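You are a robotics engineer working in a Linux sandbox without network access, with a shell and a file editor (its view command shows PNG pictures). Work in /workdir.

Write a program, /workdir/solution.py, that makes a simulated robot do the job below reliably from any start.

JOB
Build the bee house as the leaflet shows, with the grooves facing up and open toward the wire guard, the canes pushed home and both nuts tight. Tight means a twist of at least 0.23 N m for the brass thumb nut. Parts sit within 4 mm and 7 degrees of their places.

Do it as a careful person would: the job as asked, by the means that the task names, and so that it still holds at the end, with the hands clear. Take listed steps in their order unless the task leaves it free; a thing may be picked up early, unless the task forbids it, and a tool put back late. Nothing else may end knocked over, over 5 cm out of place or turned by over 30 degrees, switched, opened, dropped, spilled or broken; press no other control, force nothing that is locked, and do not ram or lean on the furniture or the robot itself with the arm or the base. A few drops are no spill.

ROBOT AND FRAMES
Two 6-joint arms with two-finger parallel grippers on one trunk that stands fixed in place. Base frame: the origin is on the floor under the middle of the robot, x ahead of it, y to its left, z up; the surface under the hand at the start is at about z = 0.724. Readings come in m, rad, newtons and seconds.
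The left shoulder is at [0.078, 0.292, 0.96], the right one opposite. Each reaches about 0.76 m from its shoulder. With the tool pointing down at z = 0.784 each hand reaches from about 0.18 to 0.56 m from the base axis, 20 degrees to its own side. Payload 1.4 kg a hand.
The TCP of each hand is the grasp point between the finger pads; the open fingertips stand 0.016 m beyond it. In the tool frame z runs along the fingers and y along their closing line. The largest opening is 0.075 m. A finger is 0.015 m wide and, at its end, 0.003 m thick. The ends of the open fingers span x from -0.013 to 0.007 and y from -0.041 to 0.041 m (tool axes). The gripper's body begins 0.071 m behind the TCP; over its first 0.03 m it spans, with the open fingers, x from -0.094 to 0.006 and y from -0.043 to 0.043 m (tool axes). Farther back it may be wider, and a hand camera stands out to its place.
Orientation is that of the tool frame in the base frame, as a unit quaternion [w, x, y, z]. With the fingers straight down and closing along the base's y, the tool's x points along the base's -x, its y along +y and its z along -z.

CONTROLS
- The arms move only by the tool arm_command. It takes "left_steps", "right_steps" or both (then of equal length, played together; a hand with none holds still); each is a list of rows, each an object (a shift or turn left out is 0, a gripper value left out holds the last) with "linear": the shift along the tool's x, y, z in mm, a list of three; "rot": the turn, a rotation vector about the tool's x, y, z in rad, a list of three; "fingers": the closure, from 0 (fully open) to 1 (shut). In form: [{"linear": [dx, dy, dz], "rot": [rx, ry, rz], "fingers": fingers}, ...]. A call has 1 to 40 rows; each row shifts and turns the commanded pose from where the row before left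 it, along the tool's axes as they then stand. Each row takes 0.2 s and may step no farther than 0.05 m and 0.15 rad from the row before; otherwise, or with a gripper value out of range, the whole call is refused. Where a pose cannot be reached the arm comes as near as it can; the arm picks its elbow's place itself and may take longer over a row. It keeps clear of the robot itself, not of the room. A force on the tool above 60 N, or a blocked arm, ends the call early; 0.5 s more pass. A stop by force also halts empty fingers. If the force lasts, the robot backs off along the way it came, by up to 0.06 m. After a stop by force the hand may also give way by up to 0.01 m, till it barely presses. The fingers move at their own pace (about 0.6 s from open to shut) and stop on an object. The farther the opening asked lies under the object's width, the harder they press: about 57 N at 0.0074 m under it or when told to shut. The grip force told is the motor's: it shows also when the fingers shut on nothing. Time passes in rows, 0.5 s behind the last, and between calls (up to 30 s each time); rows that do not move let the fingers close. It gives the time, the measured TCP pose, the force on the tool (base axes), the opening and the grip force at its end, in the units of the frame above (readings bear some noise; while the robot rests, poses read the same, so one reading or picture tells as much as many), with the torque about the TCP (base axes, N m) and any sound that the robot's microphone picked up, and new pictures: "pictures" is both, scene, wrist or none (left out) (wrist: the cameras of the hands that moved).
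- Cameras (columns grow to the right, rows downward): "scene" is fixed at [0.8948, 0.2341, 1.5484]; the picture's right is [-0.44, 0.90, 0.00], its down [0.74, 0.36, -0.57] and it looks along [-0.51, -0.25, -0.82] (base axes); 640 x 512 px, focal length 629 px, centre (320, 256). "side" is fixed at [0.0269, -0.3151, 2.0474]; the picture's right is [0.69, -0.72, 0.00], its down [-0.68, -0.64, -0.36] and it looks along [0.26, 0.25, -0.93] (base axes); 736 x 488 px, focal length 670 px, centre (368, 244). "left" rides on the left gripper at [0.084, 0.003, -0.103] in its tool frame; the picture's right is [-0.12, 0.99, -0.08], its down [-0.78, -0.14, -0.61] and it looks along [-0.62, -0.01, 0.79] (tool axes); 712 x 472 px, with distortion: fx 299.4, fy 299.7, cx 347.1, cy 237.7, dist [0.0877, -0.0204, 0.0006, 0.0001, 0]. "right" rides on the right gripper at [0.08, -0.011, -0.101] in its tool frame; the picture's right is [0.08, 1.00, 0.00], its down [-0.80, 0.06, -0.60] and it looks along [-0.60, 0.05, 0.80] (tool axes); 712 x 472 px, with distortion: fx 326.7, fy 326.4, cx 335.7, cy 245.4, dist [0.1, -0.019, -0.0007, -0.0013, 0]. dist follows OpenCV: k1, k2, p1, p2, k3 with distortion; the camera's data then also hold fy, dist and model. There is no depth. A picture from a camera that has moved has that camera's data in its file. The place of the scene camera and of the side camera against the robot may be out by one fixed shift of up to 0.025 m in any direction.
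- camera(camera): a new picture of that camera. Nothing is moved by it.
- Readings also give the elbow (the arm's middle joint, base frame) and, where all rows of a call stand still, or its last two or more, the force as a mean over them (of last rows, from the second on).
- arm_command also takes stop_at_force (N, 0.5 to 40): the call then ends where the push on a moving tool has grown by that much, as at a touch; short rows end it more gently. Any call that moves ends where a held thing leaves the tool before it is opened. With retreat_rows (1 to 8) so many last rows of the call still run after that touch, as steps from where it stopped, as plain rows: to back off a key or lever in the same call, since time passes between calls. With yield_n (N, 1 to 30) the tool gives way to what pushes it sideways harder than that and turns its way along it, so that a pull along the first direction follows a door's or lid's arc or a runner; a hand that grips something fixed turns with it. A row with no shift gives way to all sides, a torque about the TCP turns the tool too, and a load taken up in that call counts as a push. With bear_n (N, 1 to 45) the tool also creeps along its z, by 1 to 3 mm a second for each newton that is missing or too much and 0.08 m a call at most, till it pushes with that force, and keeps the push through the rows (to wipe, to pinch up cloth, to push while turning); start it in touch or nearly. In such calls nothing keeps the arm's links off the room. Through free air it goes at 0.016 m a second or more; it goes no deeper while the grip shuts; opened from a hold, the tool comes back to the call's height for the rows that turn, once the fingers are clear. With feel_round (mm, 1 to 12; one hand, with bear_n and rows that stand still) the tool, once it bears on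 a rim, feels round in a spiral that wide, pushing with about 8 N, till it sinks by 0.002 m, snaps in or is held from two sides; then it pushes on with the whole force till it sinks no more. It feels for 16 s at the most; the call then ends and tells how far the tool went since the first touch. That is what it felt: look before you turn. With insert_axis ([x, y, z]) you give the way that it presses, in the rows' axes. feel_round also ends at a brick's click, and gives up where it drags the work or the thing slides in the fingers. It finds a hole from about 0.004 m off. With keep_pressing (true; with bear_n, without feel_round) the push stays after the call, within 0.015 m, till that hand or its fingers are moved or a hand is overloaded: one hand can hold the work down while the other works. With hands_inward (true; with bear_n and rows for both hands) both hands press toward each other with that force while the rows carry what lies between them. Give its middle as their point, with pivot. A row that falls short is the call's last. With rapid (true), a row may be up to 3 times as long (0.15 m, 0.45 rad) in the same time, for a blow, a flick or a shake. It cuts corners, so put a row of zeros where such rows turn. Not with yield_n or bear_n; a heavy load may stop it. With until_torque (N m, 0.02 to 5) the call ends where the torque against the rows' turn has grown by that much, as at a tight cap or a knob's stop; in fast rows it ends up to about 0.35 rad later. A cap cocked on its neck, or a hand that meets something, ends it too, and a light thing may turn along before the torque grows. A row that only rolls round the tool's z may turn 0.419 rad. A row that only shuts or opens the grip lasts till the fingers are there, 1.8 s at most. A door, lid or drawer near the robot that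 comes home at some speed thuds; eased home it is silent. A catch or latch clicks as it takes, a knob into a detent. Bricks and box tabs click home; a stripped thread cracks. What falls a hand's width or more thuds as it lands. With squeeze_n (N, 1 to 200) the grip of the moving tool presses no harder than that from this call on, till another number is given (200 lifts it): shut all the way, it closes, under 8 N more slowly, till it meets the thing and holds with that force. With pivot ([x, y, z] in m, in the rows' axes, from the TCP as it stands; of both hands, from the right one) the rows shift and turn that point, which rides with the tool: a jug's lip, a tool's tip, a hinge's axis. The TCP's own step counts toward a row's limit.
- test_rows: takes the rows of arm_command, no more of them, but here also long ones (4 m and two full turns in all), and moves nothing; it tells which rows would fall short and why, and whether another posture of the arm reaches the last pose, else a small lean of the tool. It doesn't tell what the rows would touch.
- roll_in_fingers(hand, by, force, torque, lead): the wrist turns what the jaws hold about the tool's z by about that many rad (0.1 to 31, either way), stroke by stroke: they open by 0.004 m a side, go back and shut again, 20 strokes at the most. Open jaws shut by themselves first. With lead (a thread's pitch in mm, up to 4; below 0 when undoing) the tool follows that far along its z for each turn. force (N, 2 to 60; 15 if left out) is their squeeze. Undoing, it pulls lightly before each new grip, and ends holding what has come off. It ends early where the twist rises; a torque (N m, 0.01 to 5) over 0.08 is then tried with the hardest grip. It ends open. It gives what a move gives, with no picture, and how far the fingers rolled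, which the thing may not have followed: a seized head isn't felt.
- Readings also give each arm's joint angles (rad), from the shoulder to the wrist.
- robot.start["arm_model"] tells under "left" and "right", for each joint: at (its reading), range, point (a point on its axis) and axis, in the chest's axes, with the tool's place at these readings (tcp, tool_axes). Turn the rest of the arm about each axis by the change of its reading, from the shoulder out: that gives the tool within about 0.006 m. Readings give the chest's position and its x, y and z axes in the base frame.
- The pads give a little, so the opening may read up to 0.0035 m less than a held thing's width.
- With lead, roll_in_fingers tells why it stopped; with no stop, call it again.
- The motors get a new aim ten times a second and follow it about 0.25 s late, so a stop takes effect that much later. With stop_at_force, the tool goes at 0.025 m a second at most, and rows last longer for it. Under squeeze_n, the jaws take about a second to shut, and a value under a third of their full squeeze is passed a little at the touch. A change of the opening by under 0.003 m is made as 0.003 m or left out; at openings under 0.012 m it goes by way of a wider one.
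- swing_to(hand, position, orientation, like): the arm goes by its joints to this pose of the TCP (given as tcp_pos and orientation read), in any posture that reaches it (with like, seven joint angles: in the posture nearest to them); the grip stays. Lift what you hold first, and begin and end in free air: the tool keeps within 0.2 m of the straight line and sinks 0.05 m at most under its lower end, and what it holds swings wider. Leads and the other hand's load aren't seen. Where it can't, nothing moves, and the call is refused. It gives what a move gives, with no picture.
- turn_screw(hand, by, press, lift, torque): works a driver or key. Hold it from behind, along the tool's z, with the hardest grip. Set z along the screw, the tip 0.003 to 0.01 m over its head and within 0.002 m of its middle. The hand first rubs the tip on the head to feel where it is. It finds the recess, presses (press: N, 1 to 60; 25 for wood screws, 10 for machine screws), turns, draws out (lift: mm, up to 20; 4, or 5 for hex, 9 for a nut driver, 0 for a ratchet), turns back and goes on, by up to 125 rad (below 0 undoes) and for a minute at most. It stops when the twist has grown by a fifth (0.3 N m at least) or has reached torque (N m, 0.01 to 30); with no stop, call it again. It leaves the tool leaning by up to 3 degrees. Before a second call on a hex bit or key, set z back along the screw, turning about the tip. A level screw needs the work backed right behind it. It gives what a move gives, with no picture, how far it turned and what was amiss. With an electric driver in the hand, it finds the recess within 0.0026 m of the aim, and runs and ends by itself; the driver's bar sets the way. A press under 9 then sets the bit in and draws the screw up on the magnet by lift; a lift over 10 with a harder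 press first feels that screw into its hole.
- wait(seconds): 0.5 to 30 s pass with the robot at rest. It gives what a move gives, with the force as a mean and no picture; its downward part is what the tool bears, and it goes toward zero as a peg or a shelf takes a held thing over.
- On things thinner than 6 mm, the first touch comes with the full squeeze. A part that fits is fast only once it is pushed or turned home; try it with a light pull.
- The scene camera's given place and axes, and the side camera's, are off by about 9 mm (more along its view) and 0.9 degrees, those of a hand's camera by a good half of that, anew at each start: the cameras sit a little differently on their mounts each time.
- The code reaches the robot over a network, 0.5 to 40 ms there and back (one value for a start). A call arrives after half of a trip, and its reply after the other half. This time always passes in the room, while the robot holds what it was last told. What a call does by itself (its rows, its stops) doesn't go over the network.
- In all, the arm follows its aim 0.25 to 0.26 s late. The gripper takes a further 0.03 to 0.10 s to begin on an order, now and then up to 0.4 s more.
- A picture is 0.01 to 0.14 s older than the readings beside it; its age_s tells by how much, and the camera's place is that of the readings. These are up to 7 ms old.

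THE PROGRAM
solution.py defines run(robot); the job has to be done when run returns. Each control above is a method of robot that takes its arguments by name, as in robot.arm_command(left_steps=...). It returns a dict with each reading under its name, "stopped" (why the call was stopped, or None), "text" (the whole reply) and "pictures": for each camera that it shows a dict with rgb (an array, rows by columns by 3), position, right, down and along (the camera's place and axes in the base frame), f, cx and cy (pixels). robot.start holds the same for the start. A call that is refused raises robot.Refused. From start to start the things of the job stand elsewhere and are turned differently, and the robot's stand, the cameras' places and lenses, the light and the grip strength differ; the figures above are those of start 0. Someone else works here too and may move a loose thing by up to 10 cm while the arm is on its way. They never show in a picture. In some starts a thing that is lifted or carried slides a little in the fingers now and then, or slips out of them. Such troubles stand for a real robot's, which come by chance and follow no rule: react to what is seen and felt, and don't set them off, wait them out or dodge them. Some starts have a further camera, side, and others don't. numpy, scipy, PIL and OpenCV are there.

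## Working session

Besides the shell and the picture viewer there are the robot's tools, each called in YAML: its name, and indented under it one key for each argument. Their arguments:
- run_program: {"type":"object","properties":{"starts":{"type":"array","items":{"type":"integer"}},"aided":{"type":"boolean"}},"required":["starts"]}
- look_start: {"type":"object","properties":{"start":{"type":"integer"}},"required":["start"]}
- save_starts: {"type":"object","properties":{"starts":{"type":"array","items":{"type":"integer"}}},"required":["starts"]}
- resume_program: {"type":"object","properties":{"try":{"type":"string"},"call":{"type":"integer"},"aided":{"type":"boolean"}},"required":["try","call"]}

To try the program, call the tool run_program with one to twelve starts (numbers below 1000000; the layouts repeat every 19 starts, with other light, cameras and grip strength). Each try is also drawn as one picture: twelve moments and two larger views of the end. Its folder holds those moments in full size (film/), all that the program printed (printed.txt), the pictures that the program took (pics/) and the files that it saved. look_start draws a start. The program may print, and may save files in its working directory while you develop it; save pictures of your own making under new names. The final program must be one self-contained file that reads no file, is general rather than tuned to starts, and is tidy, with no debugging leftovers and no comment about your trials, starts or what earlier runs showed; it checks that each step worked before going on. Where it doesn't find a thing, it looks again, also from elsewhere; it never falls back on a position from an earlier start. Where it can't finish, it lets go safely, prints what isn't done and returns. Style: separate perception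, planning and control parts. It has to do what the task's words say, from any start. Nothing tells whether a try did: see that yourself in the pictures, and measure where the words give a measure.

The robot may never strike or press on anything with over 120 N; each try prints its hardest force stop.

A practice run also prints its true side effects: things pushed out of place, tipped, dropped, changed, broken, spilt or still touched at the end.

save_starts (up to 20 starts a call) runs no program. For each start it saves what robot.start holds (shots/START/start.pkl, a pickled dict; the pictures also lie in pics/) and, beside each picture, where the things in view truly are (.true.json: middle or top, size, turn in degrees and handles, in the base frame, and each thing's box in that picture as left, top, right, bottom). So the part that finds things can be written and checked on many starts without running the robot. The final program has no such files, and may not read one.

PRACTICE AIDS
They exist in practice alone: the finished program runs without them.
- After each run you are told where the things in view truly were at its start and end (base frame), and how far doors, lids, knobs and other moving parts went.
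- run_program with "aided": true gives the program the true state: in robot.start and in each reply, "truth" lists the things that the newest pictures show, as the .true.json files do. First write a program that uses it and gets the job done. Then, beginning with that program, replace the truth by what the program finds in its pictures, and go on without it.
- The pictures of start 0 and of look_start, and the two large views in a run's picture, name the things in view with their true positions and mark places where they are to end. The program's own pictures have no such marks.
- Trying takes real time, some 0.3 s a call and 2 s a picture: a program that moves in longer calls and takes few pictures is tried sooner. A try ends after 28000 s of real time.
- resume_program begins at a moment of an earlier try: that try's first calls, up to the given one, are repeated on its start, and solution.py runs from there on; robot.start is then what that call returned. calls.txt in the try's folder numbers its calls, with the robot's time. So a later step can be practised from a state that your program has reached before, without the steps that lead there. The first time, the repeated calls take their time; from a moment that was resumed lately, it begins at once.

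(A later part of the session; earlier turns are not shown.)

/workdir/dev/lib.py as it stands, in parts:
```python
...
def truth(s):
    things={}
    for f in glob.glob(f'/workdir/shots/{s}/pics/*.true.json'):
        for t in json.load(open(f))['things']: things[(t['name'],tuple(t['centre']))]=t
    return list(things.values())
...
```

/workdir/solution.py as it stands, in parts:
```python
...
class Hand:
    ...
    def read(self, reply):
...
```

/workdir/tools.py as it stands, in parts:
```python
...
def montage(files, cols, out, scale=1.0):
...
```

```bash
cd /workdir && cat dev/lib.py dev/rec.py dev/e3.py tools.py py; cat tmp/c1.py
```

```text
import glob,os,sys,pickle,json,time
for _f in sorted(glob.glob('/workdir/src/*.py')): exec(compile(open(_f).read(),_f,'exec'))
import tools
np.set_printoptions(precision=2,suppress=True,linewidth=200)
def overlay(view,parts,others=None,scale=2,crop=True,match=False):
    im=cv2.resize(view.rgb[...,::-1],None,fx=scale,fy=scale,interpolation=cv2.INTER_CUBIC);allp=[]
    for p in parts:
        so=np.concatenate([np.zeros((0,8,3))]+[o.solids for o in (others if others is not None else parts) if o is not p])
        e=visible_edges(p,view,so)
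        if not len(e): continue
        uv=(view.project(e['point'])+.5)*scale-.5;allp.append(uv)
        px,off,tr,sh=match_edges(e,view,1.5)
        for u,o,t in zip(uv,off,tr): cv2.circle(im,tuple(int(round(a*8)) for a in u),9,(255,0,0) if abs(o)<1 and t>.4 else (0,0,255),-1,cv2.LINE_AA,3)
    if crop and allp:
        a=np.concatenate(allp);lo=np.maximum(a.min(0)-40,0).astype(int);hi=(a.max(0)+40).astype(int);im=im[lo[1]:hi[1],lo[0]:hi[0]]
    return im[::-1,::-1].copy()
def pack(ims,width=1900,out='tmp/a.png'):
    rows=[[]];w=0
    for i in ims:
        if w+i.shape[1]>width and rows[-1]: rows.append([]);w=0
        rows[-1].append(i);w+=i.shape[1]+4
    M=np.zeros((sum(max(i.shape[0] for i in r)+4 for r in rows),max(sum(i.shape[1]+4 for i in r) for r in rows),3),np.uint8);y=0
    for r in rows:
        x=0
        for i in r: M[y:y+i.shape[0],x:x+i.shape[1]]=i;x+=i.shape[1]+4
        y+=max(i.shape[0] for i in r)+4
    cv2.imwrite(out,M)
def truth(s):
    things={}
    for f in glob.glob(f'/workdir/shots/{s}/pics/*.true.json'):
        for t in json.load(open(f))['things']: things[(t['name'],tuple(t['centre']))]=t
    return list(things.values())
class FakeRobot:
    def __init__(s,start): s.start=start
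def load_views(run,n=99):
    L=tools.rec(run);R=FakeRobot(L[0][2]);H={s:Hand(R,s) for s in ('left','right')};V=[]
    for name,kw,r in L[:n+1]:
        for s,h in H.items():
            if s+'_tcp_pos' in r: h.read(r)
            if s in (r.get('pictures') or {}): V.append(View(r['pictures'][s],h.arm,h.joints,h.width))
    return H,V

import pickle as _pk, time as _tm
np.set_printoptions(precision=2,suppress=True,linewidth=200)
class Rec:
    def __init__(s,robot):
        s._r=robot;s.start=robot.start;s.Refused=robot.Refused;s.log=[('start',{},s.strip(robot.start))]
    def strip(s,r):
        if not isinstance(r,dict): return r
        r=dict(r)
        if r.get('pictures'): r['pictures']={k:{a:b for a,b in v.items() if a!='rgb'} for k,v in r['pictures'].items()}
        return r
    def __getattr__(s,name):
        f=getattr(s._r,name)
        def call(**kw):
            r=f(**kw);s.log.append((name,kw,s.strip(r)));return r
        return call
    def dump(s): _pk.dump(s.log,open('rec.pkl','wb'))
SURVEY={'right':[(230,-240,950,-50,15),(235,-270,930,0,0),(380,-170,930,-10,0),(330,-170,920,60,20),(270,-70,930,0,-5),(400,-60,930,10,20),(350,-100,920,-45,25),(400,-170,930,0,30)],
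'left':[(280,120,930,0,-5),(400,150,930,-10,10),(270,300,930,0,-5),(330,330,930,50,10),(440,340,930,0,5),(400,330,920,-60,25),(330,380,930,0,30),(480,300,930,0,25)]}
def run(robot):
    robot=Rec(robot);t0=_tm.time()
    H={s:Hand(robot,s) for s in SURVEY}
    for k in range(8):
        a={s:coordinates(H[s].tool@DOWN) for s in H};b={s:np.r_[SURVEY[s][k],0] for s in H}
        n=int(max(max(norm((a[s]-b[s])[:3])/35,norm((a[s]-b[s])[3:])/6.5) for s in H))+1
        rows={s+'_steps':H[s].rows([pose(*(a[s]+(b[s]-a[s])*min(1,(i+1)/n)))@DOWN for i in range(n+1)]) for s in H}
        r=robot.arm_command(**rows,pictures='wrist')
        for s in H: H[s].read(r)
        if r['stopped']: print(k,r['stopped'])
    # far, low and stretched views for checking the calibration
    for s,P in (('right',[(470,-60,900,0,30),(530,-60,890,0,30)]),):
        for p in P:
            a=coordinates(H[s].tool@DOWN);b=np.r_[p,0];n=6
            r=robot.arm_command(right_steps=H[s].rows([pose(*(a+(b-a)*min(1,(i+1)/n)))@DOWN for i in range(n+1)]),pictures='wrist');H[s].read(r)
    print('real',round(_tm.time()-t0))
    robot.dump()
import cv2, numpy as np, glob, json, pickle
def montage(files, cols, out, scale=1.0):
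    ims=[cv2.imread(f) if isinstance(f,str) else f for f in files]
    ims=[cv2.resize(i,None,fx=scale,fy=scale,interpolation=cv2.INTER_AREA if scale<1 else cv2.INTER_CUBIC) for i in ims]
    h=max(i.shape[0] for i in ims); w=max(i.shape[1] for i in ims)
    rows=(len(ims)+cols-1)//cols
    M=np.zeros((rows*h,cols*w,3),np.uint8)
    for k,i in enumerate(ims):
        M[k//cols*h:k//cols*h+i.shape[0],k%cols*w:k%cols*w+i.shape[1]]=i
    cv2.imwrite(out,M)
def loadpic(f):
    d=json.load(open(f.replace('.png','.json')))
    for k in ('position','right','down','along','dist'):
        if k in d: d[k]=np.array(d[k],float)
    d['rgb']=cv2.imread(f)[...,::-1].copy()
    return d
def Kof(d): return np.array([[d['f'],0,d['cx']],[0,d.get('fy',d['f']),d['cy']],[0,0,1]])
def rays(d,uv):
    uv=np.array(uv,float).reshape(-1,1,2)
    n=cv2.undistortPointsIter(uv,Kof(d),d.get('dist',np.zeros(5)),None,None,(3,30,1e-9)).reshape(-1,2)
    v=n[:,:1]*d['right']+n[:,1:]*d['down']+d['along']
    return v/np.linalg.norm(v,axis=1)[:,None]
def proj(d,P):
    P=np.array(P,float).reshape(-1,3)-d['position']
    C=np.stack([P@d['right'],P@d['down'],P@d['along']],1)
    return cv2.projectPoints(C,np.zeros(3),np.zeros(3),Kof(d),d.get('dist',np.zeros(5)))[0].reshape(-1,2)
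def tri(os,vs):
    A=sum(np.eye(3)-np.outer(v,v) for v in vs); b=sum((np.eye(3)-np.outer(v,v))@o for o,v in zip(os,vs))
    return np.linalg.solve(A,b)
def logpics(run):
    L=pickle.load(open(f'runs/{run}/log.pkl','rb'))
    out=[]
    for e in L:
        p=e['r'].get('pictures',{}).get(e['side'])
        if p is not None: out.append((e,p))
    return out
def lab(rgb,t,flip=True):
    im=rgb[::-1,::-1,::-1].copy() if flip else rgb[...,::-1].copy()
    cv2.putText(im,str(t),(5,25),0,0.8,(0,255,255),2); return im
def rec(run,load=True):
    """replies of a recorded run, with rgb filled in"""
    L=pickle.load(open(f'runs/{run}/rec.pkl','rb'))
    for k in ('left','right'):
        fs=sorted(glob.glob(f'runs/{run}/pics/*_{k}.png'),key=lambda f:int(f.split('/')[-1].split('_')[0]))
        ps=[r['pictures'][k] for n,kw,r in L if isinstance(r,dict) and k in (r.get('pictures') or {})]
        if len(fs)!=len(ps): print('picture count differs',k,len(fs),len(ps));fs=fs[-len(ps):]
        for f,p in zip(fs,ps):
            p['file']=f
            if load: p['rgb']=cv2.imread(f)[...,::-1].copy()
    return L
#!/bin/bash
cd /workdir; PYTHONPATH=/workdir:/workdir/tmp:$PYTHONPATH exec python3 "$@"
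exec(open('dev/lib.py').read())
for run in sys.argv[1:]:
    H,V=load_views(run);t=time.time()
    C=Calibration(V);print(run,'time',round(time.time()-t,1),'points',len(C.points),'median',np.median(C.misfit).round(2),'table',C.table.round(1),truth(int(run.split('start')[1]))[0]['foot_top_z'][0])
    print(np.bincount(C.view_of,C.misfit<1).astype(int))
    for a in C.arms: print((a.errors*np.r_[[1000]*12,[1]*6,[1000]*3]).round(1))
    print((C.state[42:-1].reshape(-1,6)*[1,1,1,1000,1000,1000]).T.round(1))
```

View /workdir/start0/pics/000_scene.png

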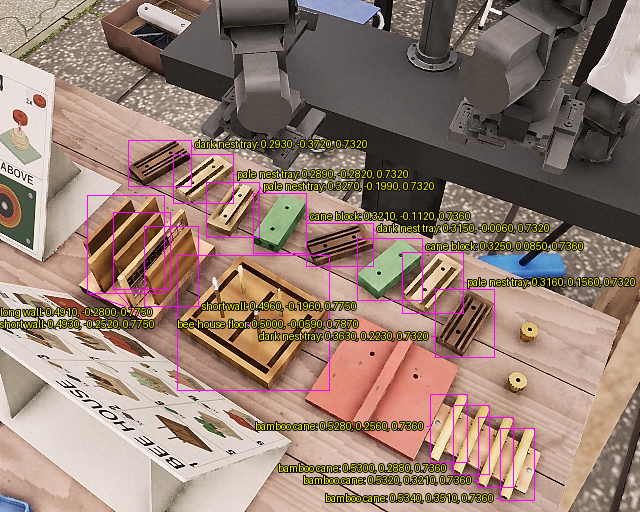

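```bash
cd /workdir && ls runs/009_start2 runs/009_start2/pics shots/2 shots/2/pics; cat shots/2/pics/*scene.true.json | head -c 2500; cat tmp/m.py; cat runs/009_start2/calls.txt | cut -c1-200
```

```text
runs/009_start2:
calls.txt
film
film.png
pics
printed.txt
rec.pkl
solution.py

runs/009_start2/pics:
000_left.json
000_left.png
000_right.json
000_right.png
000_scene.json
000_scene.png
000_side.json
000_side.png
001_left.json
001_left.png
001_right.json
001_right.png
002_left.json
002_left.png
002_right.json
002_right.png
003_left.json
003_left.png
003_right.json
003_right.png
005_left.json
005_left.png
005_right.json
005_right.png
006_left.json
006_left.png
006_right.json
006_right.png
008_left.json
008_left.png
008_right.json
008_right.png
009_left.json
009_left.png
009_right.json
009_right.png
011_left.json
011_left.png
011_right.json
011_right.png
012_right.json
012_right.png
013_right.json
013_right.png

shots/2:
pics
start.pkl

shots/2/pics:
000_left.json
000_left.png
000_left.true.json
000_right.json
000_right.png
000_right.true.json
000_scene.json
000_scene.png
000_scene.true.json
000_side.json
000_side.png
000_side.true.json
{"time_s": 0.0, "things": [{"name": "bee house floor", "centre": [0.516, 0.009, 0.782], "size": [0.166, 0.149, 0.126], "yaw": -80.0, "tilt": 0, "foot_top_z": [0.719, 0.845], "box": [185, 237, 300, 343]}, {"name": "pale nest tray", "centre": [0.346, -0.227, 0.727], "size": [0.045, 0.1, 0.016], "yaw": 95.0, "tilt": 0, "foot_top_z": [0.719, 0.735], "box": [231, 157, 279, 194]}, {"name": "pale nest tray", "centre": [0.349, -0.127, 0.727], "size": [0.045, 0.1, 0.016], "yaw": -167.0, "tilt": 0, "foot_top_z": [0.719, 0.735], "box": [254, 185, 301, 226]}, {"name": "pale nest tray", "centre": [0.318, 0.066, 0.727], "size": [0.045, 0.1, 0.016], "yaw":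 104.0, "tilt": 0, "foot_top_z": [0.719, 0.735], "box": [317, 237, 366, 285]}, {"name": "dark nest tray", "centre": [0.336, 0.239, 0.727], "size": [0.045, 0.1, 0.016], "yaw": -116.0, "tilt": 0, "foot_top_z": [0.719, 0.735], "box": [360, 314, 418, 346]}, {"name": "dark nest tray", "centre": [0.381, -0.301, 0.727], "size": [0.045, 0.1, 0.016], "yaw": 96.0, "tilt": 0, "foot_top_z": [0.719, 0.735], "box": [201, 143, 249, 180]}, {"name": "dark nest tray", "centre": [0.311, 0.346, 0.727], "size": [0.045, 0.1, 0.016], "yaw": 106.0, "tilt": 0, "foot_top_z": [0.719, 0.735], "box": [411, 339, 463, 398]}, {"name": "cane block", "centre": [0.37, 0.149, 0.731], "size": [0.045, 0.1, 0.024], "yaw": -93.0, "tilt": 0, "foot_top_z": [0.719, 0.743], "box": [318, 279, 374, 327]}, {"name": "cane block", "centre": [0.321, -0.027, 0.731], "size": [0.045, 0.1, 0.024], "yaw": -101.0, "tilt": 0, "foot_top_z": [0.719, 0.743], "box": [289, 210, 341, 248]}, {"name": "bamboo cane", "centre": [0.49, 0.431, 0.731], "size": [0.012, 0.012, 0.1], "yaw": -85.0, "tilt": 90, "foot_top_z": [0.724, 0.738], "box": [366, 446, 414, 494]}, {"name": "bamboo cane", "centre": [0.493, 0.401, 0.731], "size": [0.012, 0.012, 0.1], "yaw": -85.0, "tilt": 90, "foot_top_z": [0.724, 0.738], "box": [353, 432, 401, 478]}, {"name": "bamboo cane", "centre": [0.496, 0.367, 0.731], "size": [0.012, 0.012, 0.1], "yaw": -85.0, "tilt": 90, "foot_top_z": [0.724, 0.738], "box": [339, 416, 387, 461]}, {"name": "bamboo cane", "centre": [0.499, 0.335, 0.731], "size": [0.012, 0.012, 0.1], "yaw": -85.0, "tilt": 90, "foot_top_z": [0.724, 0.738], "box": [326, 402, 374, 446]}, {"name": "short wall", "centre": [0.537, -0.116, 0.77], "size": [0.1, 0.008, 0.09], "yaw": 5.0, "tilt": 0, "foot_top_z": [0.725, 0.815], "box": [172, 210, 224, 261]}, {"name":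 "long wall", "centre": [0.539, -0.144, 0.77],from tools import *
import sys
L=rec(sys.argv[1])
montage([lab(r['pictures'][s]['rgb'],f'{i}{s[0]}') for s in ('right','left') for i,(n,k,r) in enumerate(L) if s in r['pictures']],4,'tmp/a.png',0.66)
1 2.6 s arm_command
2 5.0 s arm_command
3 6.9 s arm_command
4 10.1 s arm_command
5 13.1 s arm_command
6 15.8 s arm_command
7 18.6 s arm_command
8 20.8 s arm_command
9 22.7 s arm_command
10 24.7 s arm_command
```

```bash
cd /workdir && rm -f tmp/a.png && ./py tmp/m.py 009_start9
```

```text
(no output)
```

View /workdir/tmp/a.png

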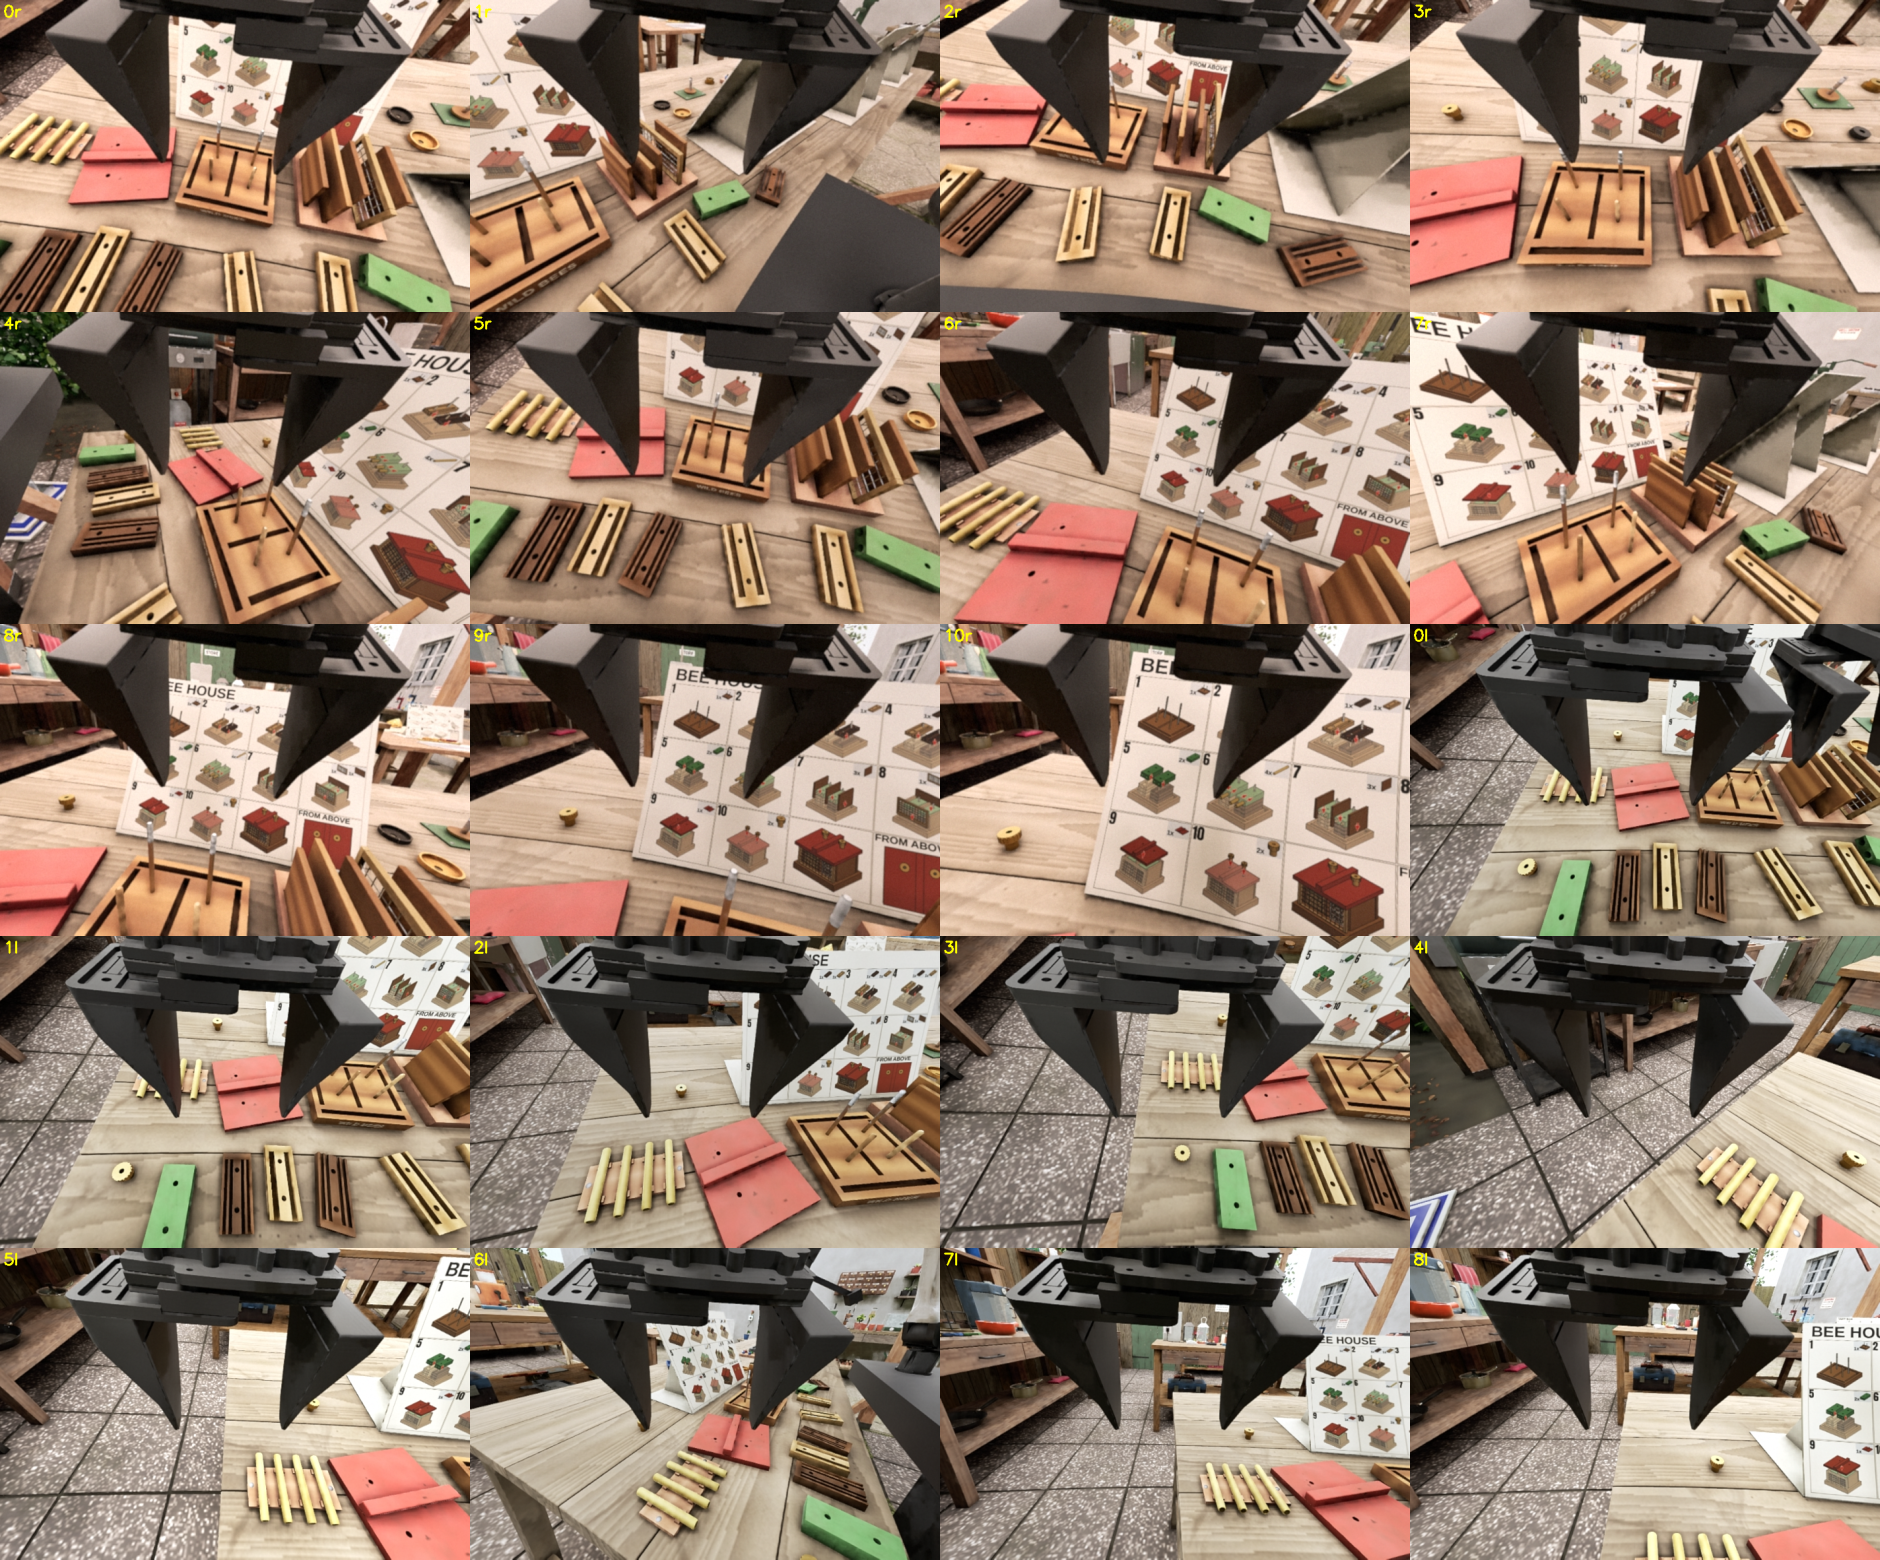

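```bash
cd /workdir && python3 - <<'E'
s=open('dev/e3.py').read()
s=s.replace("(330,330,930,50,10)","(350,190,930,50,10)")
i=s.index("    # far, low");j=s.index("    print('real'")
s=s[:i]+s[j:]
open('dev/e3.py','w').write(s)
E
cat > mk <<'E'
#!/bin/bash
cd /workdir; if [ -z "$1" ]; then cat src/*.py > solution.py; else cat src/*.py dev/rec.py dev/$1.py > solution.py; fi; python3 -m py_compile solution.py && wc -l solution.py
E
chmod +x mk; ./mk e3
```

```text
846 solution.py
```

run_program:
  starts: [0,1,3,4,5,6,7,8]

```text
start 0: the program ran to its end; ended at 21 s after 8 calls; force stops 0; side effects: none; picture: runs/010_start0/film.png
truly, at the start (base frame, m): bee house floor middle [0.5, -0.059, 0.787], turned -98.0 degrees; pale nest tray middle [0.316, 0.156, 0.732], turned 76.0 degrees; pale nest tray middle [0.327, -0.199, 0.732], turned -89.0 degrees; pale nest tray middle [0.289, -0.282, 0.732], turned 76.0 degrees; dark nest tray middle [0.363, 0.223, 0.732], turned 82.0 degrees; dark nest tray middle [0.293, -0.372, 0.732], turned -112.0 degrees; dark nest tray middle [0.315, -0.006, 0.732], turned 48.0 degrees; cane block middle [0.321, -0.112, 0.736], turned 90.0 degrees; cane block middle [0.325, 0.085, 0.736], turned -110.0 degrees; bamboo cane middle [0.534, 0.351, 0.736], turned -93.0 degrees; bamboo cane middle [0.532, 0.321, 0.736], turned -93.0 degrees; bamboo cane middle [0.53, 0.288, 0.736], turned -93.0 degrees; bamboo cane middle [0.528, 0.256, 0.736], turned -93.0 degrees; short wall middle [0.496, -0.196, 0.775], turned -3.0 degrees; long wall middle [0.491, -0.28, 0.775], turned -3.0 degrees; short wall middle [0.493, -0.252, 0.775], turned -3.0 degrees
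truly, at the end (base frame, m): bee house floor middle [0.5, -0.059, 0.787], turned -98.0 degrees; pale nest tray middle [0.316, 0.156, 0.732], turned 76.0 degrees; pale nest tray middle [0.327, -0.199, 0.732], turned -89.0 degrees; pale nest tray middle [0.289, -0.282, 0.732], turned 76.0 degrees; dark nest tray middle [0.363, 0.223, 0.732], turned 82.0 degrees; dark nest tray middle [0.293, -0.372, 0.732], turned -112.0 degrees; dark nest tray middle [0.315, -0.006, 0.732], turned 48.0 degrees; cane block middle [0.321, -0.112, 0.736], turned 90.0 degrees; cane block middle [0.325, 0.085, 0.736], turned -110.0 degrees; bamboo cane middle [0.534, 0.351, 0.736], turned -93.0 degrees; bamboo cane middle [0.532, 0.321, 0.736], turned -93.0 degrees; bamboo cane middle [0.53, 0.288, 0.736], turned -93.0 degrees; bamboo cane middle [0.528, 0.256, 0.736], turned -93.0 degrees; short wall middle [0.496, -0.196, 0.775], turned -3.0 degrees; long wall middle [0.491, -0.28, 0.775], turned -3.0 degrees; short wall middle [0.493, -0.252, 0.775], turned -3.0 degrees
real 23

start 1: the program ran to its end; ended at 21 s after 8 calls; force stops 0; side effects: none; picture: runs/010_start1/film.png
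truly, at the start (base frame, m): bee house floor middle [0.513, -0.057, 0.777], turned -103.0 degrees; pale nest tray middle [0.431, 0.32, 0.722], turned -122.0 degrees; pale nest tray middle [0.394, 0.234, 0.722], turned 86.0 degrees; pale nest tray middle [0.297, -0.239, 0.722], turned 82.0 degrees; dark nest tray middle [0.291, -0.161, 0.722], turned 73.0 degrees; dark nest tray middle [0.265, -0.349, 0.722], turned 132.0 degrees; dark nest tray middle [0.367, 0.158, 0.722], turned 89.0 degrees; cane block middle [0.329, 0.079, 0.726], turned -79.0 degrees; cane block middle [0.337, -0.04, 0.726], turned -131.0 degrees; bamboo cane middle [0.634, 0.36, 0.726], turned -104.0 degrees; bamboo cane middle [0.629, 0.33, 0.726], turned -104.0 degrees; bamboo cane middle [0.618, 0.298, 0.726], turned -104.0 degrees; bamboo cane middle [0.611, 0.267, 0.726], turned -104.0 degrees; short wall middle [0.498, -0.172, 0.765], turned -14.0 degrees; long wall middle [0.491, -0.199, 0.765], turned -14.0 degrees; short wall middle [0.484, -0.226, 0.765], turned -14.0 degrees
truly, at the end (base frame, m): bee house floor middle [0.513, -0.057, 0.777], turned -103.0 degrees; pale nest tray middle [0.431, 0.32, 0.722], turned -122.0 degrees; pale nest tray middle [0.394, 0.234, 0.722], turned 86.0 degrees; pale nest tray middle [0.297, -0.239, 0.722], turned 82.0 degrees; dark nest tray middle [0.291, -0.161, 0.722], turned 73.0 degrees; dark nest tray middle [0.265, -0.349, 0.722], turned 132.0 degrees; dark nest tray middle [0.367, 0.158, 0.722], turned 89.0 degrees; cane block middle [0.329, 0.079, 0.726], turned -79.0 degrees; cane block middle [0.337, -0.04, 0.726], turned -131.0 degrees; bamboo cane middle [0.634, 0.36, 0.726], turned -104.0 degrees; bamboo cane middle [0.629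, 0.33, 0.726], turned -104.0 degrees; bamboo cane middle [0.618, 0.298, 0.726], turned -104.0 degrees; bamboo cane middle [0.611, 0.267, 0.726], turned -104.0 degrees; short wall middle [0.498, -0.172, 0.765], turned -14.0 degrees; long wall middle [0.491, -0.199, 0.765], turned -14.0 degrees; short wall middle [0.484, -0.226, 0.765], turned -14.0 degrees
real 25

start 3: the program ran to its end; ended at 21 s after 8 calls; force stops 0; side effects: none; picture: runs/010_start3/film.png
truly, at the start (base frame, m): bee house floor middle [0.468, -0.051, 0.788], turned -102.0 degrees; pale nest tray middle [0.29, 0.017, 0.733], turned -105.0 degrees; pale nest tray middle [0.263, -0.381, 0.733], turned 35.0 degrees; pale nest tray middle [0.272, 0.133, 0.733], turned -127.0 degrees; dark nest tray middle [0.322, 0.234, 0.733], turned 146.0 degrees; dark nest tray middle [0.273, -0.195, 0.733], turned 106.0 degrees; dark nest tray middle [0.247, -0.282, 0.733], turned -106.0 degrees; cane block middle [0.282, 0.388, 0.737], turned -102.0 degrees; cane block middle [0.241, -0.082, 0.737], turned 21.0 degrees; bamboo cane middle [0.475, 0.379, 0.737], turned -91.0 degrees; bamboo cane middle [0.474, 0.349, 0.737], turned -91.0 degrees; bamboo cane middle [0.473, 0.315, 0.737], turned -91.0 degrees; bamboo cane middle [0.461, 0.268, 0.737], turned -92.0 degrees; short wall middle [0.457, -0.17, 0.776], turned -1.0 degrees; long wall middle [0.455, -0.254, 0.776], turned -1.0 degrees; short wall middle [0.455, -0.226, 0.776], turned -1.0 degrees
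truly, at the end (base frame, m): bee house floor middle [0.468, -0.051, 0.788], turned -102.0 degrees; pale nest tray middle [0.29, 0.017, 0.733], turned -105.0 degrees; pale nest tray middle [0.263, -0.381, 0.733], turned 35.0 degrees; pale nest tray middle [0.272, 0.133, 0.733], turned -127.0 degrees; dark nest tray middle [0.322, 0.234, 0.733], turned 146.0 degrees; dark nest tray middle [0.273, -0.195, 0.733], turned 106.0 degrees; dark nest tray middle [0.247, -0.282, 0.733], turned -106.0 degrees; cane block middle [0.282, 0.388, 0.737], turned -102.0 degrees; cane block middle [0.241, -0.082, 0.737], turned 21.0 degrees; bamboo cane middle [0.475, 0.379, 0.737], turned -91.0 degrees; bamboo cane middle [0.474, 0.349, 0.737], turned -91.0 degrees; bamboo cane middle [0.473, 0.315, 0.737], turned -91.0 degrees; bamboo cane middle [0.461, 0.268, 0.737], turned -92.0 degrees; short wall middle [0.457, -0.17, 0.776], turned -1.0 degrees; long wall middle [0.455, -0.254, 0.776], turned -1.0 degrees; short wall middle [0.455, -0.226, 0.776], turned -1.0 degrees
real 22

start 4: the program ran to its end; ended at 22 s after 8 calls; force stops 0; side effects: none; picture: runs/010_start4/film.png
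truly, at the start (base frame, m): bee house floor middle [0.515, -0.153, 0.785], turned 69.0 degrees; pale nest tray middle [0.278, -0.396, 0.73], turned 12.0 degrees; pale nest tray middle [0.332, -0.164, 0.73], turned 64.0 degrees; pale nest tray middle [0.407, 0.264, 0.73], turned 124.0 degrees; dark nest tray middle [0.343, -0.08, 0.73], turned 90.0 degrees; dark nest tray middle [0.225, -0.514, 0.73], turned 1.0 degrees; dark nest tray middle [0.311, -0.271, 0.73], turned -76.0 degrees; cane block middle [0.384, 0.022, 0.734], turned 79.0 degrees; cane block middle [0.384, 0.117, 0.734], turned 78.0 degrees; bamboo cane middle [0.614, 0.233, 0.734], turned -103.0 degrees; bamboo cane middle [0.588, 0.208, 0.734], turned -103.0 degrees; bamboo cane middle [0.599, 0.171, 0.734], turned -103.0 degrees; bamboo cane middle [0.597, 0.139, 0.734], turned -104.0 degrees; short wall middle [0.484, -0.3, 0.773], turned -13.0 degrees; long wall middle [0.465, -0.382, 0.773], turned -13.0 degrees; short wall middle [0.471, -0.355, 0.773], turned -13.0 degrees
truly, at the end (base frame, m): bee house floor middle [0.515, -0.153, 0.785], turned 69.0 degrees; pale nest tray middle [0.278, -0.396, 0.73], turned 12.0 degrees; pale nest tray middle [0.332, -0.164, 0.73], turned 64.0 degrees; pale nest tray middle [0.407, 0.264, 0.73], turned 124.0 degrees; dark nest tray middle [0.343, -0.08, 0.73], turned 90.0 degrees; dark nest tray middle [0.225, -0.514, 0.73], turned 1.0 degrees; dark nest tray middle [0.311, -0.271, 0.73], turned -76.0 degrees; cane block middle [0.384, 0.022, 0.734], turned 79.0 degrees; cane block middle [0.384, 0.117, 0.734], turned 78.0 degrees; bamboo cane middle [0.614, 0.233, 0.734], turned -103.0 degrees; bamboo cane middle [0.588, 0.208, 0.734],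 turned -103.0 degrees; bamboo cane middle [0.599, 0.171, 0.734], turned -103.0 degrees; bamboo cane middle [0.597, 0.139, 0.734], turned -104.0 degrees; short wall middle [0.484, -0.3, 0.773], turned -13.0 degrees; long wall middle [0.465, -0.382, 0.773], turned -13.0 degrees; short wall middle [0.471, -0.355, 0.773], turned -13.0 degrees
real 24

start 5: the program ran to its end; ended at 21 s after 8 calls; force stops 0; side effects: none; picture: runs/010_start5/film.png
truly, at the start (base frame, m): bee house floor middle [0.431, -0.012, 0.778], turned 13.0 degrees; pale nest tray middle [0.282, -0.048, 0.723], turned 114.0 degrees; pale nest tray middle [0.241, -0.338, 0.723], turned 0.0 degrees; pale nest tray middle [0.225, 0.132, 0.723], turned -87.0 degrees; dark nest tray middle [0.229, 0.346, 0.723], turned -41.0 degrees; dark nest tray middle [0.261, -0.166, 0.723], turned 89.0 degrees; dark nest tray middle [0.384, -0.275, 0.723], turned -83.0 degrees; cane block middle [0.265, 0.062, 0.727], turned -95.0 degrees; cane block middle [0.228, 0.206, 0.727], turned -71.0 degrees; bamboo cane middle [0.414, 0.436, 0.727], turned -86.0 degrees; bamboo cane middle [0.416, 0.406, 0.727], turned -86.0 degrees; bamboo cane middle [0.425, 0.373, 0.727], turned -85.0 degrees; bamboo cane middle [0.421, 0.34, 0.727], turned -86.0 degrees; short wall middle [0.449, -0.112, 0.766], turned 4.0 degrees; long wall middle [0.451, -0.14, 0.766], turned 4.0 degrees; short wall middle [0.453, -0.168, 0.766], turned 4.0 degrees
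truly, at the end (base frame, m): bee house floor middle [0.431, -0.012, 0.778], turned 13.0 degrees; pale nest tray middle [0.282, -0.048, 0.723], turned 114.0 degrees; pale nest tray middle [0.241, -0.338, 0.723], turned 0.0 degrees; pale nest tray middle [0.225, 0.132, 0.723], turned -87.0 degrees; dark nest tray middle [0.229, 0.346, 0.723], turned -41.0 degrees; dark nest tray middle [0.261, -0.166, 0.723], turned 89.0 degrees; dark nest tray middle [0.384, -0.275, 0.723], turned -83.0 degrees; cane block middle [0.265, 0.062, 0.727], turned -95.0 degrees; cane block middle [0.228, 0.206, 0.727], turned -71.0 degrees; bamboo cane middle [0.414, 0.436, 0.727], turned -86.0 degrees; bamboo cane middle [0.416, 0.406, 0.727], turned -86.0 degrees; bamboo cane middle [0.425, 0.373, 0.727], turned -85.0 degrees; bamboo cane middle [0.421, 0.34, 0.727], turned -86.0 degrees; short wall middle [0.449, -0.112, 0.766], turned 4.0 degrees; long wall middle [0.451, -0.14, 0.766], turned 4.0 degrees; short wall middle [0.453, -0.168, 0.766], turned 4.0 degrees
real 22

start 6: the program ran to its end; ended at 21 s after 8 calls; force stops 0; side effects: none; picture: runs/010_start6/film.png
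truly, at the start (base frame, m): bee house floor middle [0.522, 0.023, 0.778], turned -71.0 degrees; pale nest tray middle [0.371, -0.38, 0.723], turned 69.0 degrees; pale nest tray middle [0.334, -0.137, 0.723], turned -100.0 degrees; pale nest tray middle [0.373, -0.062, 0.723], turned -86.0 degrees; dark nest tray middle [0.355, 0.044, 0.723], turned 24.0 degrees; dark nest tray middle [0.33, 0.343, 0.723], turned 105.0 degrees; dark nest tray middle [0.359, -0.26, 0.723], turned -91.0 degrees; cane block middle [0.325, 0.183, 0.727], turned 106.0 degrees; cane block middle [0.632, 0.351, 0.727], turned -178.0 degrees; bamboo cane middle [0.465, 0.451, 0.727], turned -82.0 degrees; bamboo cane middle [0.47, 0.421, 0.727], turned -82.0 degrees; bamboo cane middle [0.475, 0.388, 0.727], turned -82.0 degrees; bamboo cane middle [0.49, 0.359, 0.727], turned -82.0 degrees; short wall middle [0.54, -0.093, 0.766], turned 8.0 degrees; long wall middle [0.552, -0.176, 0.766], turned -172.0 degrees; short wall middle [0.548, -0.149, 0.766], turned 8.0 degrees
truly, at the end (base frame, m): bee house floor middle [0.522, 0.023, 0.778], turned -71.0 degrees; pale nest tray middle [0.371, -0.38, 0.723], turned 69.0 degrees; pale nest tray middle [0.334, -0.137, 0.723], turned -100.0 degrees; pale nest tray middle [0.373, -0.062, 0.723], turned -86.0 degrees; dark nest tray middle [0.355, 0.044, 0.723], turned 24.0 degrees; dark nest tray middle [0.33, 0.343, 0.723], turned 105.0 degrees; dark nest tray middle [0.359, -0.26, 0.723], turned -91.0 degrees; cane block middle [0.325, 0.183, 0.727], turned 106.0 degrees; cane block middle [0.632, 0.351, 0.727], turned -178.0 degrees; bamboo cane middle [0.465, 0.451, 0.727], turned -82.0 degrees; bamboo cane middle [0.47, 0.421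, 0.727], turned -82.0 degrees; bamboo cane middle [0.475, 0.388, 0.727], turned -82.0 degrees; bamboo cane middle [0.49, 0.359, 0.727], turned -82.0 degrees; short wall middle [0.54, -0.093, 0.766], turned 8.0 degrees; long wall middle [0.552, -0.176, 0.766], turned -172.0 degrees; short wall middle [0.548, -0.149, 0.766], turned 8.0 degrees
real 26

start 7: the program ran to its end; ended at 21 s after 8 calls; force stops 0; side effects: none; picture: runs/010_start7/film.png
truly, at the start (base frame, m): bee house floor middle [0.452, 0.001, 0.784], turned -86.0 degrees; pale nest tray middle [0.266, 0.355, 0.729], turned 53.0 degrees; pale nest tray middle [0.293, 0.076, 0.729], turned -110.0 degrees; pale nest tray middle [0.26, 0.168, 0.729], turned -61.0 degrees; dark nest tray middle [0.257, 0.255, 0.729], turned -87.0 degrees; dark nest tray middle [0.282, -0.344, 0.729], turned 157.0 degrees; dark nest tray middle [0.279, -0.109, 0.729], turned -61.0 degrees; cane block middle [0.283, -0.224, 0.733], turned 92.0 degrees; cane block middle [0.283, -0.026, 0.733], turned 120.0 degrees; bamboo cane middle [0.42, 0.433, 0.733], turned -84.0 degrees; bamboo cane middle [0.423, 0.403, 0.733], turned -84.0 degrees; bamboo cane middle [0.426, 0.37, 0.733], turned -84.0 degrees; bamboo cane middle [0.429, 0.338, 0.733], turned -84.0 degrees; short wall middle [0.471, -0.114, 0.772], turned 6.0 degrees; long wall middle [0.474, -0.141, 0.772], turned 6.0 degrees; short wall middle [0.477, -0.169, 0.772], turned 6.0 degrees
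truly, at the end (base frame, m): bee house floor middle [0.452, 0.001, 0.784], turned -86.0 degrees; pale nest tray middle [0.266, 0.355, 0.729], turned 53.0 degrees; pale nest tray middle [0.293, 0.076, 0.729], turned -110.0 degrees; pale nest tray middle [0.26, 0.168, 0.729], turned -61.0 degrees; dark nest tray middle [0.257, 0.255, 0.729], turned -87.0 degrees; dark nest tray middle [0.282, -0.344, 0.729], turned 157.0 degrees; dark nest tray middle [0.279, -0.109, 0.729], turned -61.0 degrees; cane block middle [0.283, -0.224, 0.733], turned 92.0 degrees; cane block middle [0.283, -0.026, 0.733], turned 120.0 degrees; bamboo cane middle [0.42, 0.433, 0.733], turned -84.0 degrees; bamboo cane middle [0.423, 0.403, 0.733], turned -84.0 degrees; bamboo cane middle [0.426, 0.37, 0.733], turned -84.0 degrees; bamboo cane middle [0.429, 0.338, 0.733], turned -84.0 degrees; short wall middle [0.471, -0.114, 0.772], turned 6.0 degrees; long wall middle [0.474, -0.141, 0.772], turned 6.0 degrees; short wall middle [0.477, -0.169, 0.772], turned 6.0 degrees
real 25

start 8: the program ran to its end; ended at 21 s after 8 calls; force stops 0; side effects: none; picture: runs/010_start8/film.png
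truly, at the start (base frame, m): bee house floor middle [0.52, -0.135, 0.79], turned -90.0 degrees; pale nest tray middle [0.402, 0.123, 0.735], turned 85.0 degrees; pale nest tray middle [0.294, -0.341, 0.735], turned 90.0 degrees; pale nest tray middle [0.247, -0.445, 0.735], turned 137.0 degrees; dark nest tray middle [0.31, -0.068, 0.735], turned -178.0 degrees; dark nest tray middle [0.402, -0.052, 0.735], turned -175.0 degrees; dark nest tray middle [0.303, -0.245, 0.735], turned 94.0 degrees; cane block middle [0.343, 0.048, 0.739], turned -96.0 degrees; cane block middle [0.479, 0.25, 0.739], turned 140.0 degrees; bamboo cane middle [0.603, 0.284, 0.739], turned -100.0 degrees; bamboo cane middle [0.599, 0.253, 0.739], turned -100.0 degrees; bamboo cane middle [0.591, 0.221, 0.739], turned -100.0 degrees; bamboo cane middle [0.586, 0.189, 0.739], turned -100.0 degrees; short wall middle [0.502, -0.256, 0.778], turned -10.0 degrees; long wall middle [0.497, -0.284, 0.778], turned -10.0 degrees; short wall middle [0.493, -0.312, 0.778], turned -10.0 degrees
truly, at the end (base frame, m): bee house floor middle [0.52, -0.135, 0.79], turned -90.0 degrees; pale nest tray middle [0.402, 0.123, 0.735], turned 85.0 degrees; pale nest tray middle [0.294, -0.341, 0.735], turned 90.0 degrees; pale nest tray middle [0.247, -0.445, 0.735], turned 137.0 degrees; dark nest tray middle [0.31, -0.068, 0.735], turned -178.0 degrees; dark nest tray middle [0.402, -0.052, 0.735], turned -175.0 degrees; dark nest tray middle [0.303, -0.245, 0.735], turned 94.0 degrees; cane block middle [0.343, 0.048, 0.739], turned -96.0 degrees; cane block middle [0.479, 0.25, 0.739], turned 140.0 degrees; bamboo cane middle [0.603, 0.284, 0.739], turned -100.0 degrees; bamboo cane middle [0.599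, 0.253, 0.739], turned -100.0 degrees; bamboo cane middle [0.591, 0.221, 0.739], turned -100.0 degrees; bamboo cane middle [0.586, 0.189, 0.739], turned -100.0 degrees; short wall middle [0.502, -0.256, 0.778], turned -10.0 degrees; long wall middle [0.497, -0.284, 0.778], turned -10.0 degrees; short wall middle [0.493, -0.312, 0.778], turned -10.0 degrees
real 23
```

```bash
cd /workdir && cat > tmp/t2.py <<'E'
exec(open('dev/lib.py').read())
for s in range(39):
    T=truth(s);f=[t for t in T if 'floor' in t['name']][0]
    print(s,f['centre'][:2],f['yaw'],end=' | ' if s%3!=2 else '\n')
E
./py tmp/t2.py; rm -f tmp/a.png; ./py -c "
from tools import *
montage(['shots/4/pics/000_scene.png','runs/010_start4/pics/000_scene.png','shots/5/pics/000_scene.png','runs/010_start5/pics/000_scene.png'],2,'tmp/a.png',1.2)"
```

```text
0 [0.5, -0.059] -98.0 | 1 [0.513, -0.057] -103.0 | 2 [0.516, 0.009] -80.0
3 [0.468, -0.051] -102.0 | 4 [0.515, -0.153] 69.0 | 5 [0.431, -0.012] 13.0
6 [0.522, 0.023] -71.0 | 7 [0.452, 0.001] -86.0 | 8 [0.52, -0.135] -90.0
9 [0.424, -0.13] -97.0 | 10 [0.406, -0.04] -87.0 | 11 [0.438, -0.113] -92.0
12 [0.547, -0.027] -85.0 | 13 [0.456, -0.051] -95.0 | 14 [0.434, -0.005] -79.0
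15 [0.473, -0.116] -90.0 | 16 [0.42, -0.089] -85.0 | 17 [0.477, -0.052] -106.0
18 [0.534, -0.028] -78.0 | 19 [0.5, -0.059] -98.0 | 20 [0.513, -0.057] -103.0
21 [0.516, 0.009] -80.0 | 22 [0.468, -0.051] -102.0 | 23 [0.515, -0.153] 69.0
24 [0.431, -0.012] 13.0 | 25 [0.522, 0.023] -71.0 | 26 [0.452, 0.001] -86.0
27 [0.52, -0.135] -90.0 | 28 [0.424, -0.13] -97.0 | 29 [0.406, -0.04] -87.0
30 [0.438, -0.113] -92.0 | 31 [0.547, -0.027] -85.0 | 32 [0.456, -0.051] -95.0
33 [0.434, -0.005] -79.0 | 34 [0.473, -0.116] -90.0 | 35 [0.42, -0.089] -85.0
36 [0.477, -0.052] -106.0 | 37 [0.534, -0.028] -78.0 | 38 [0.5, -0.059] -98.0
```

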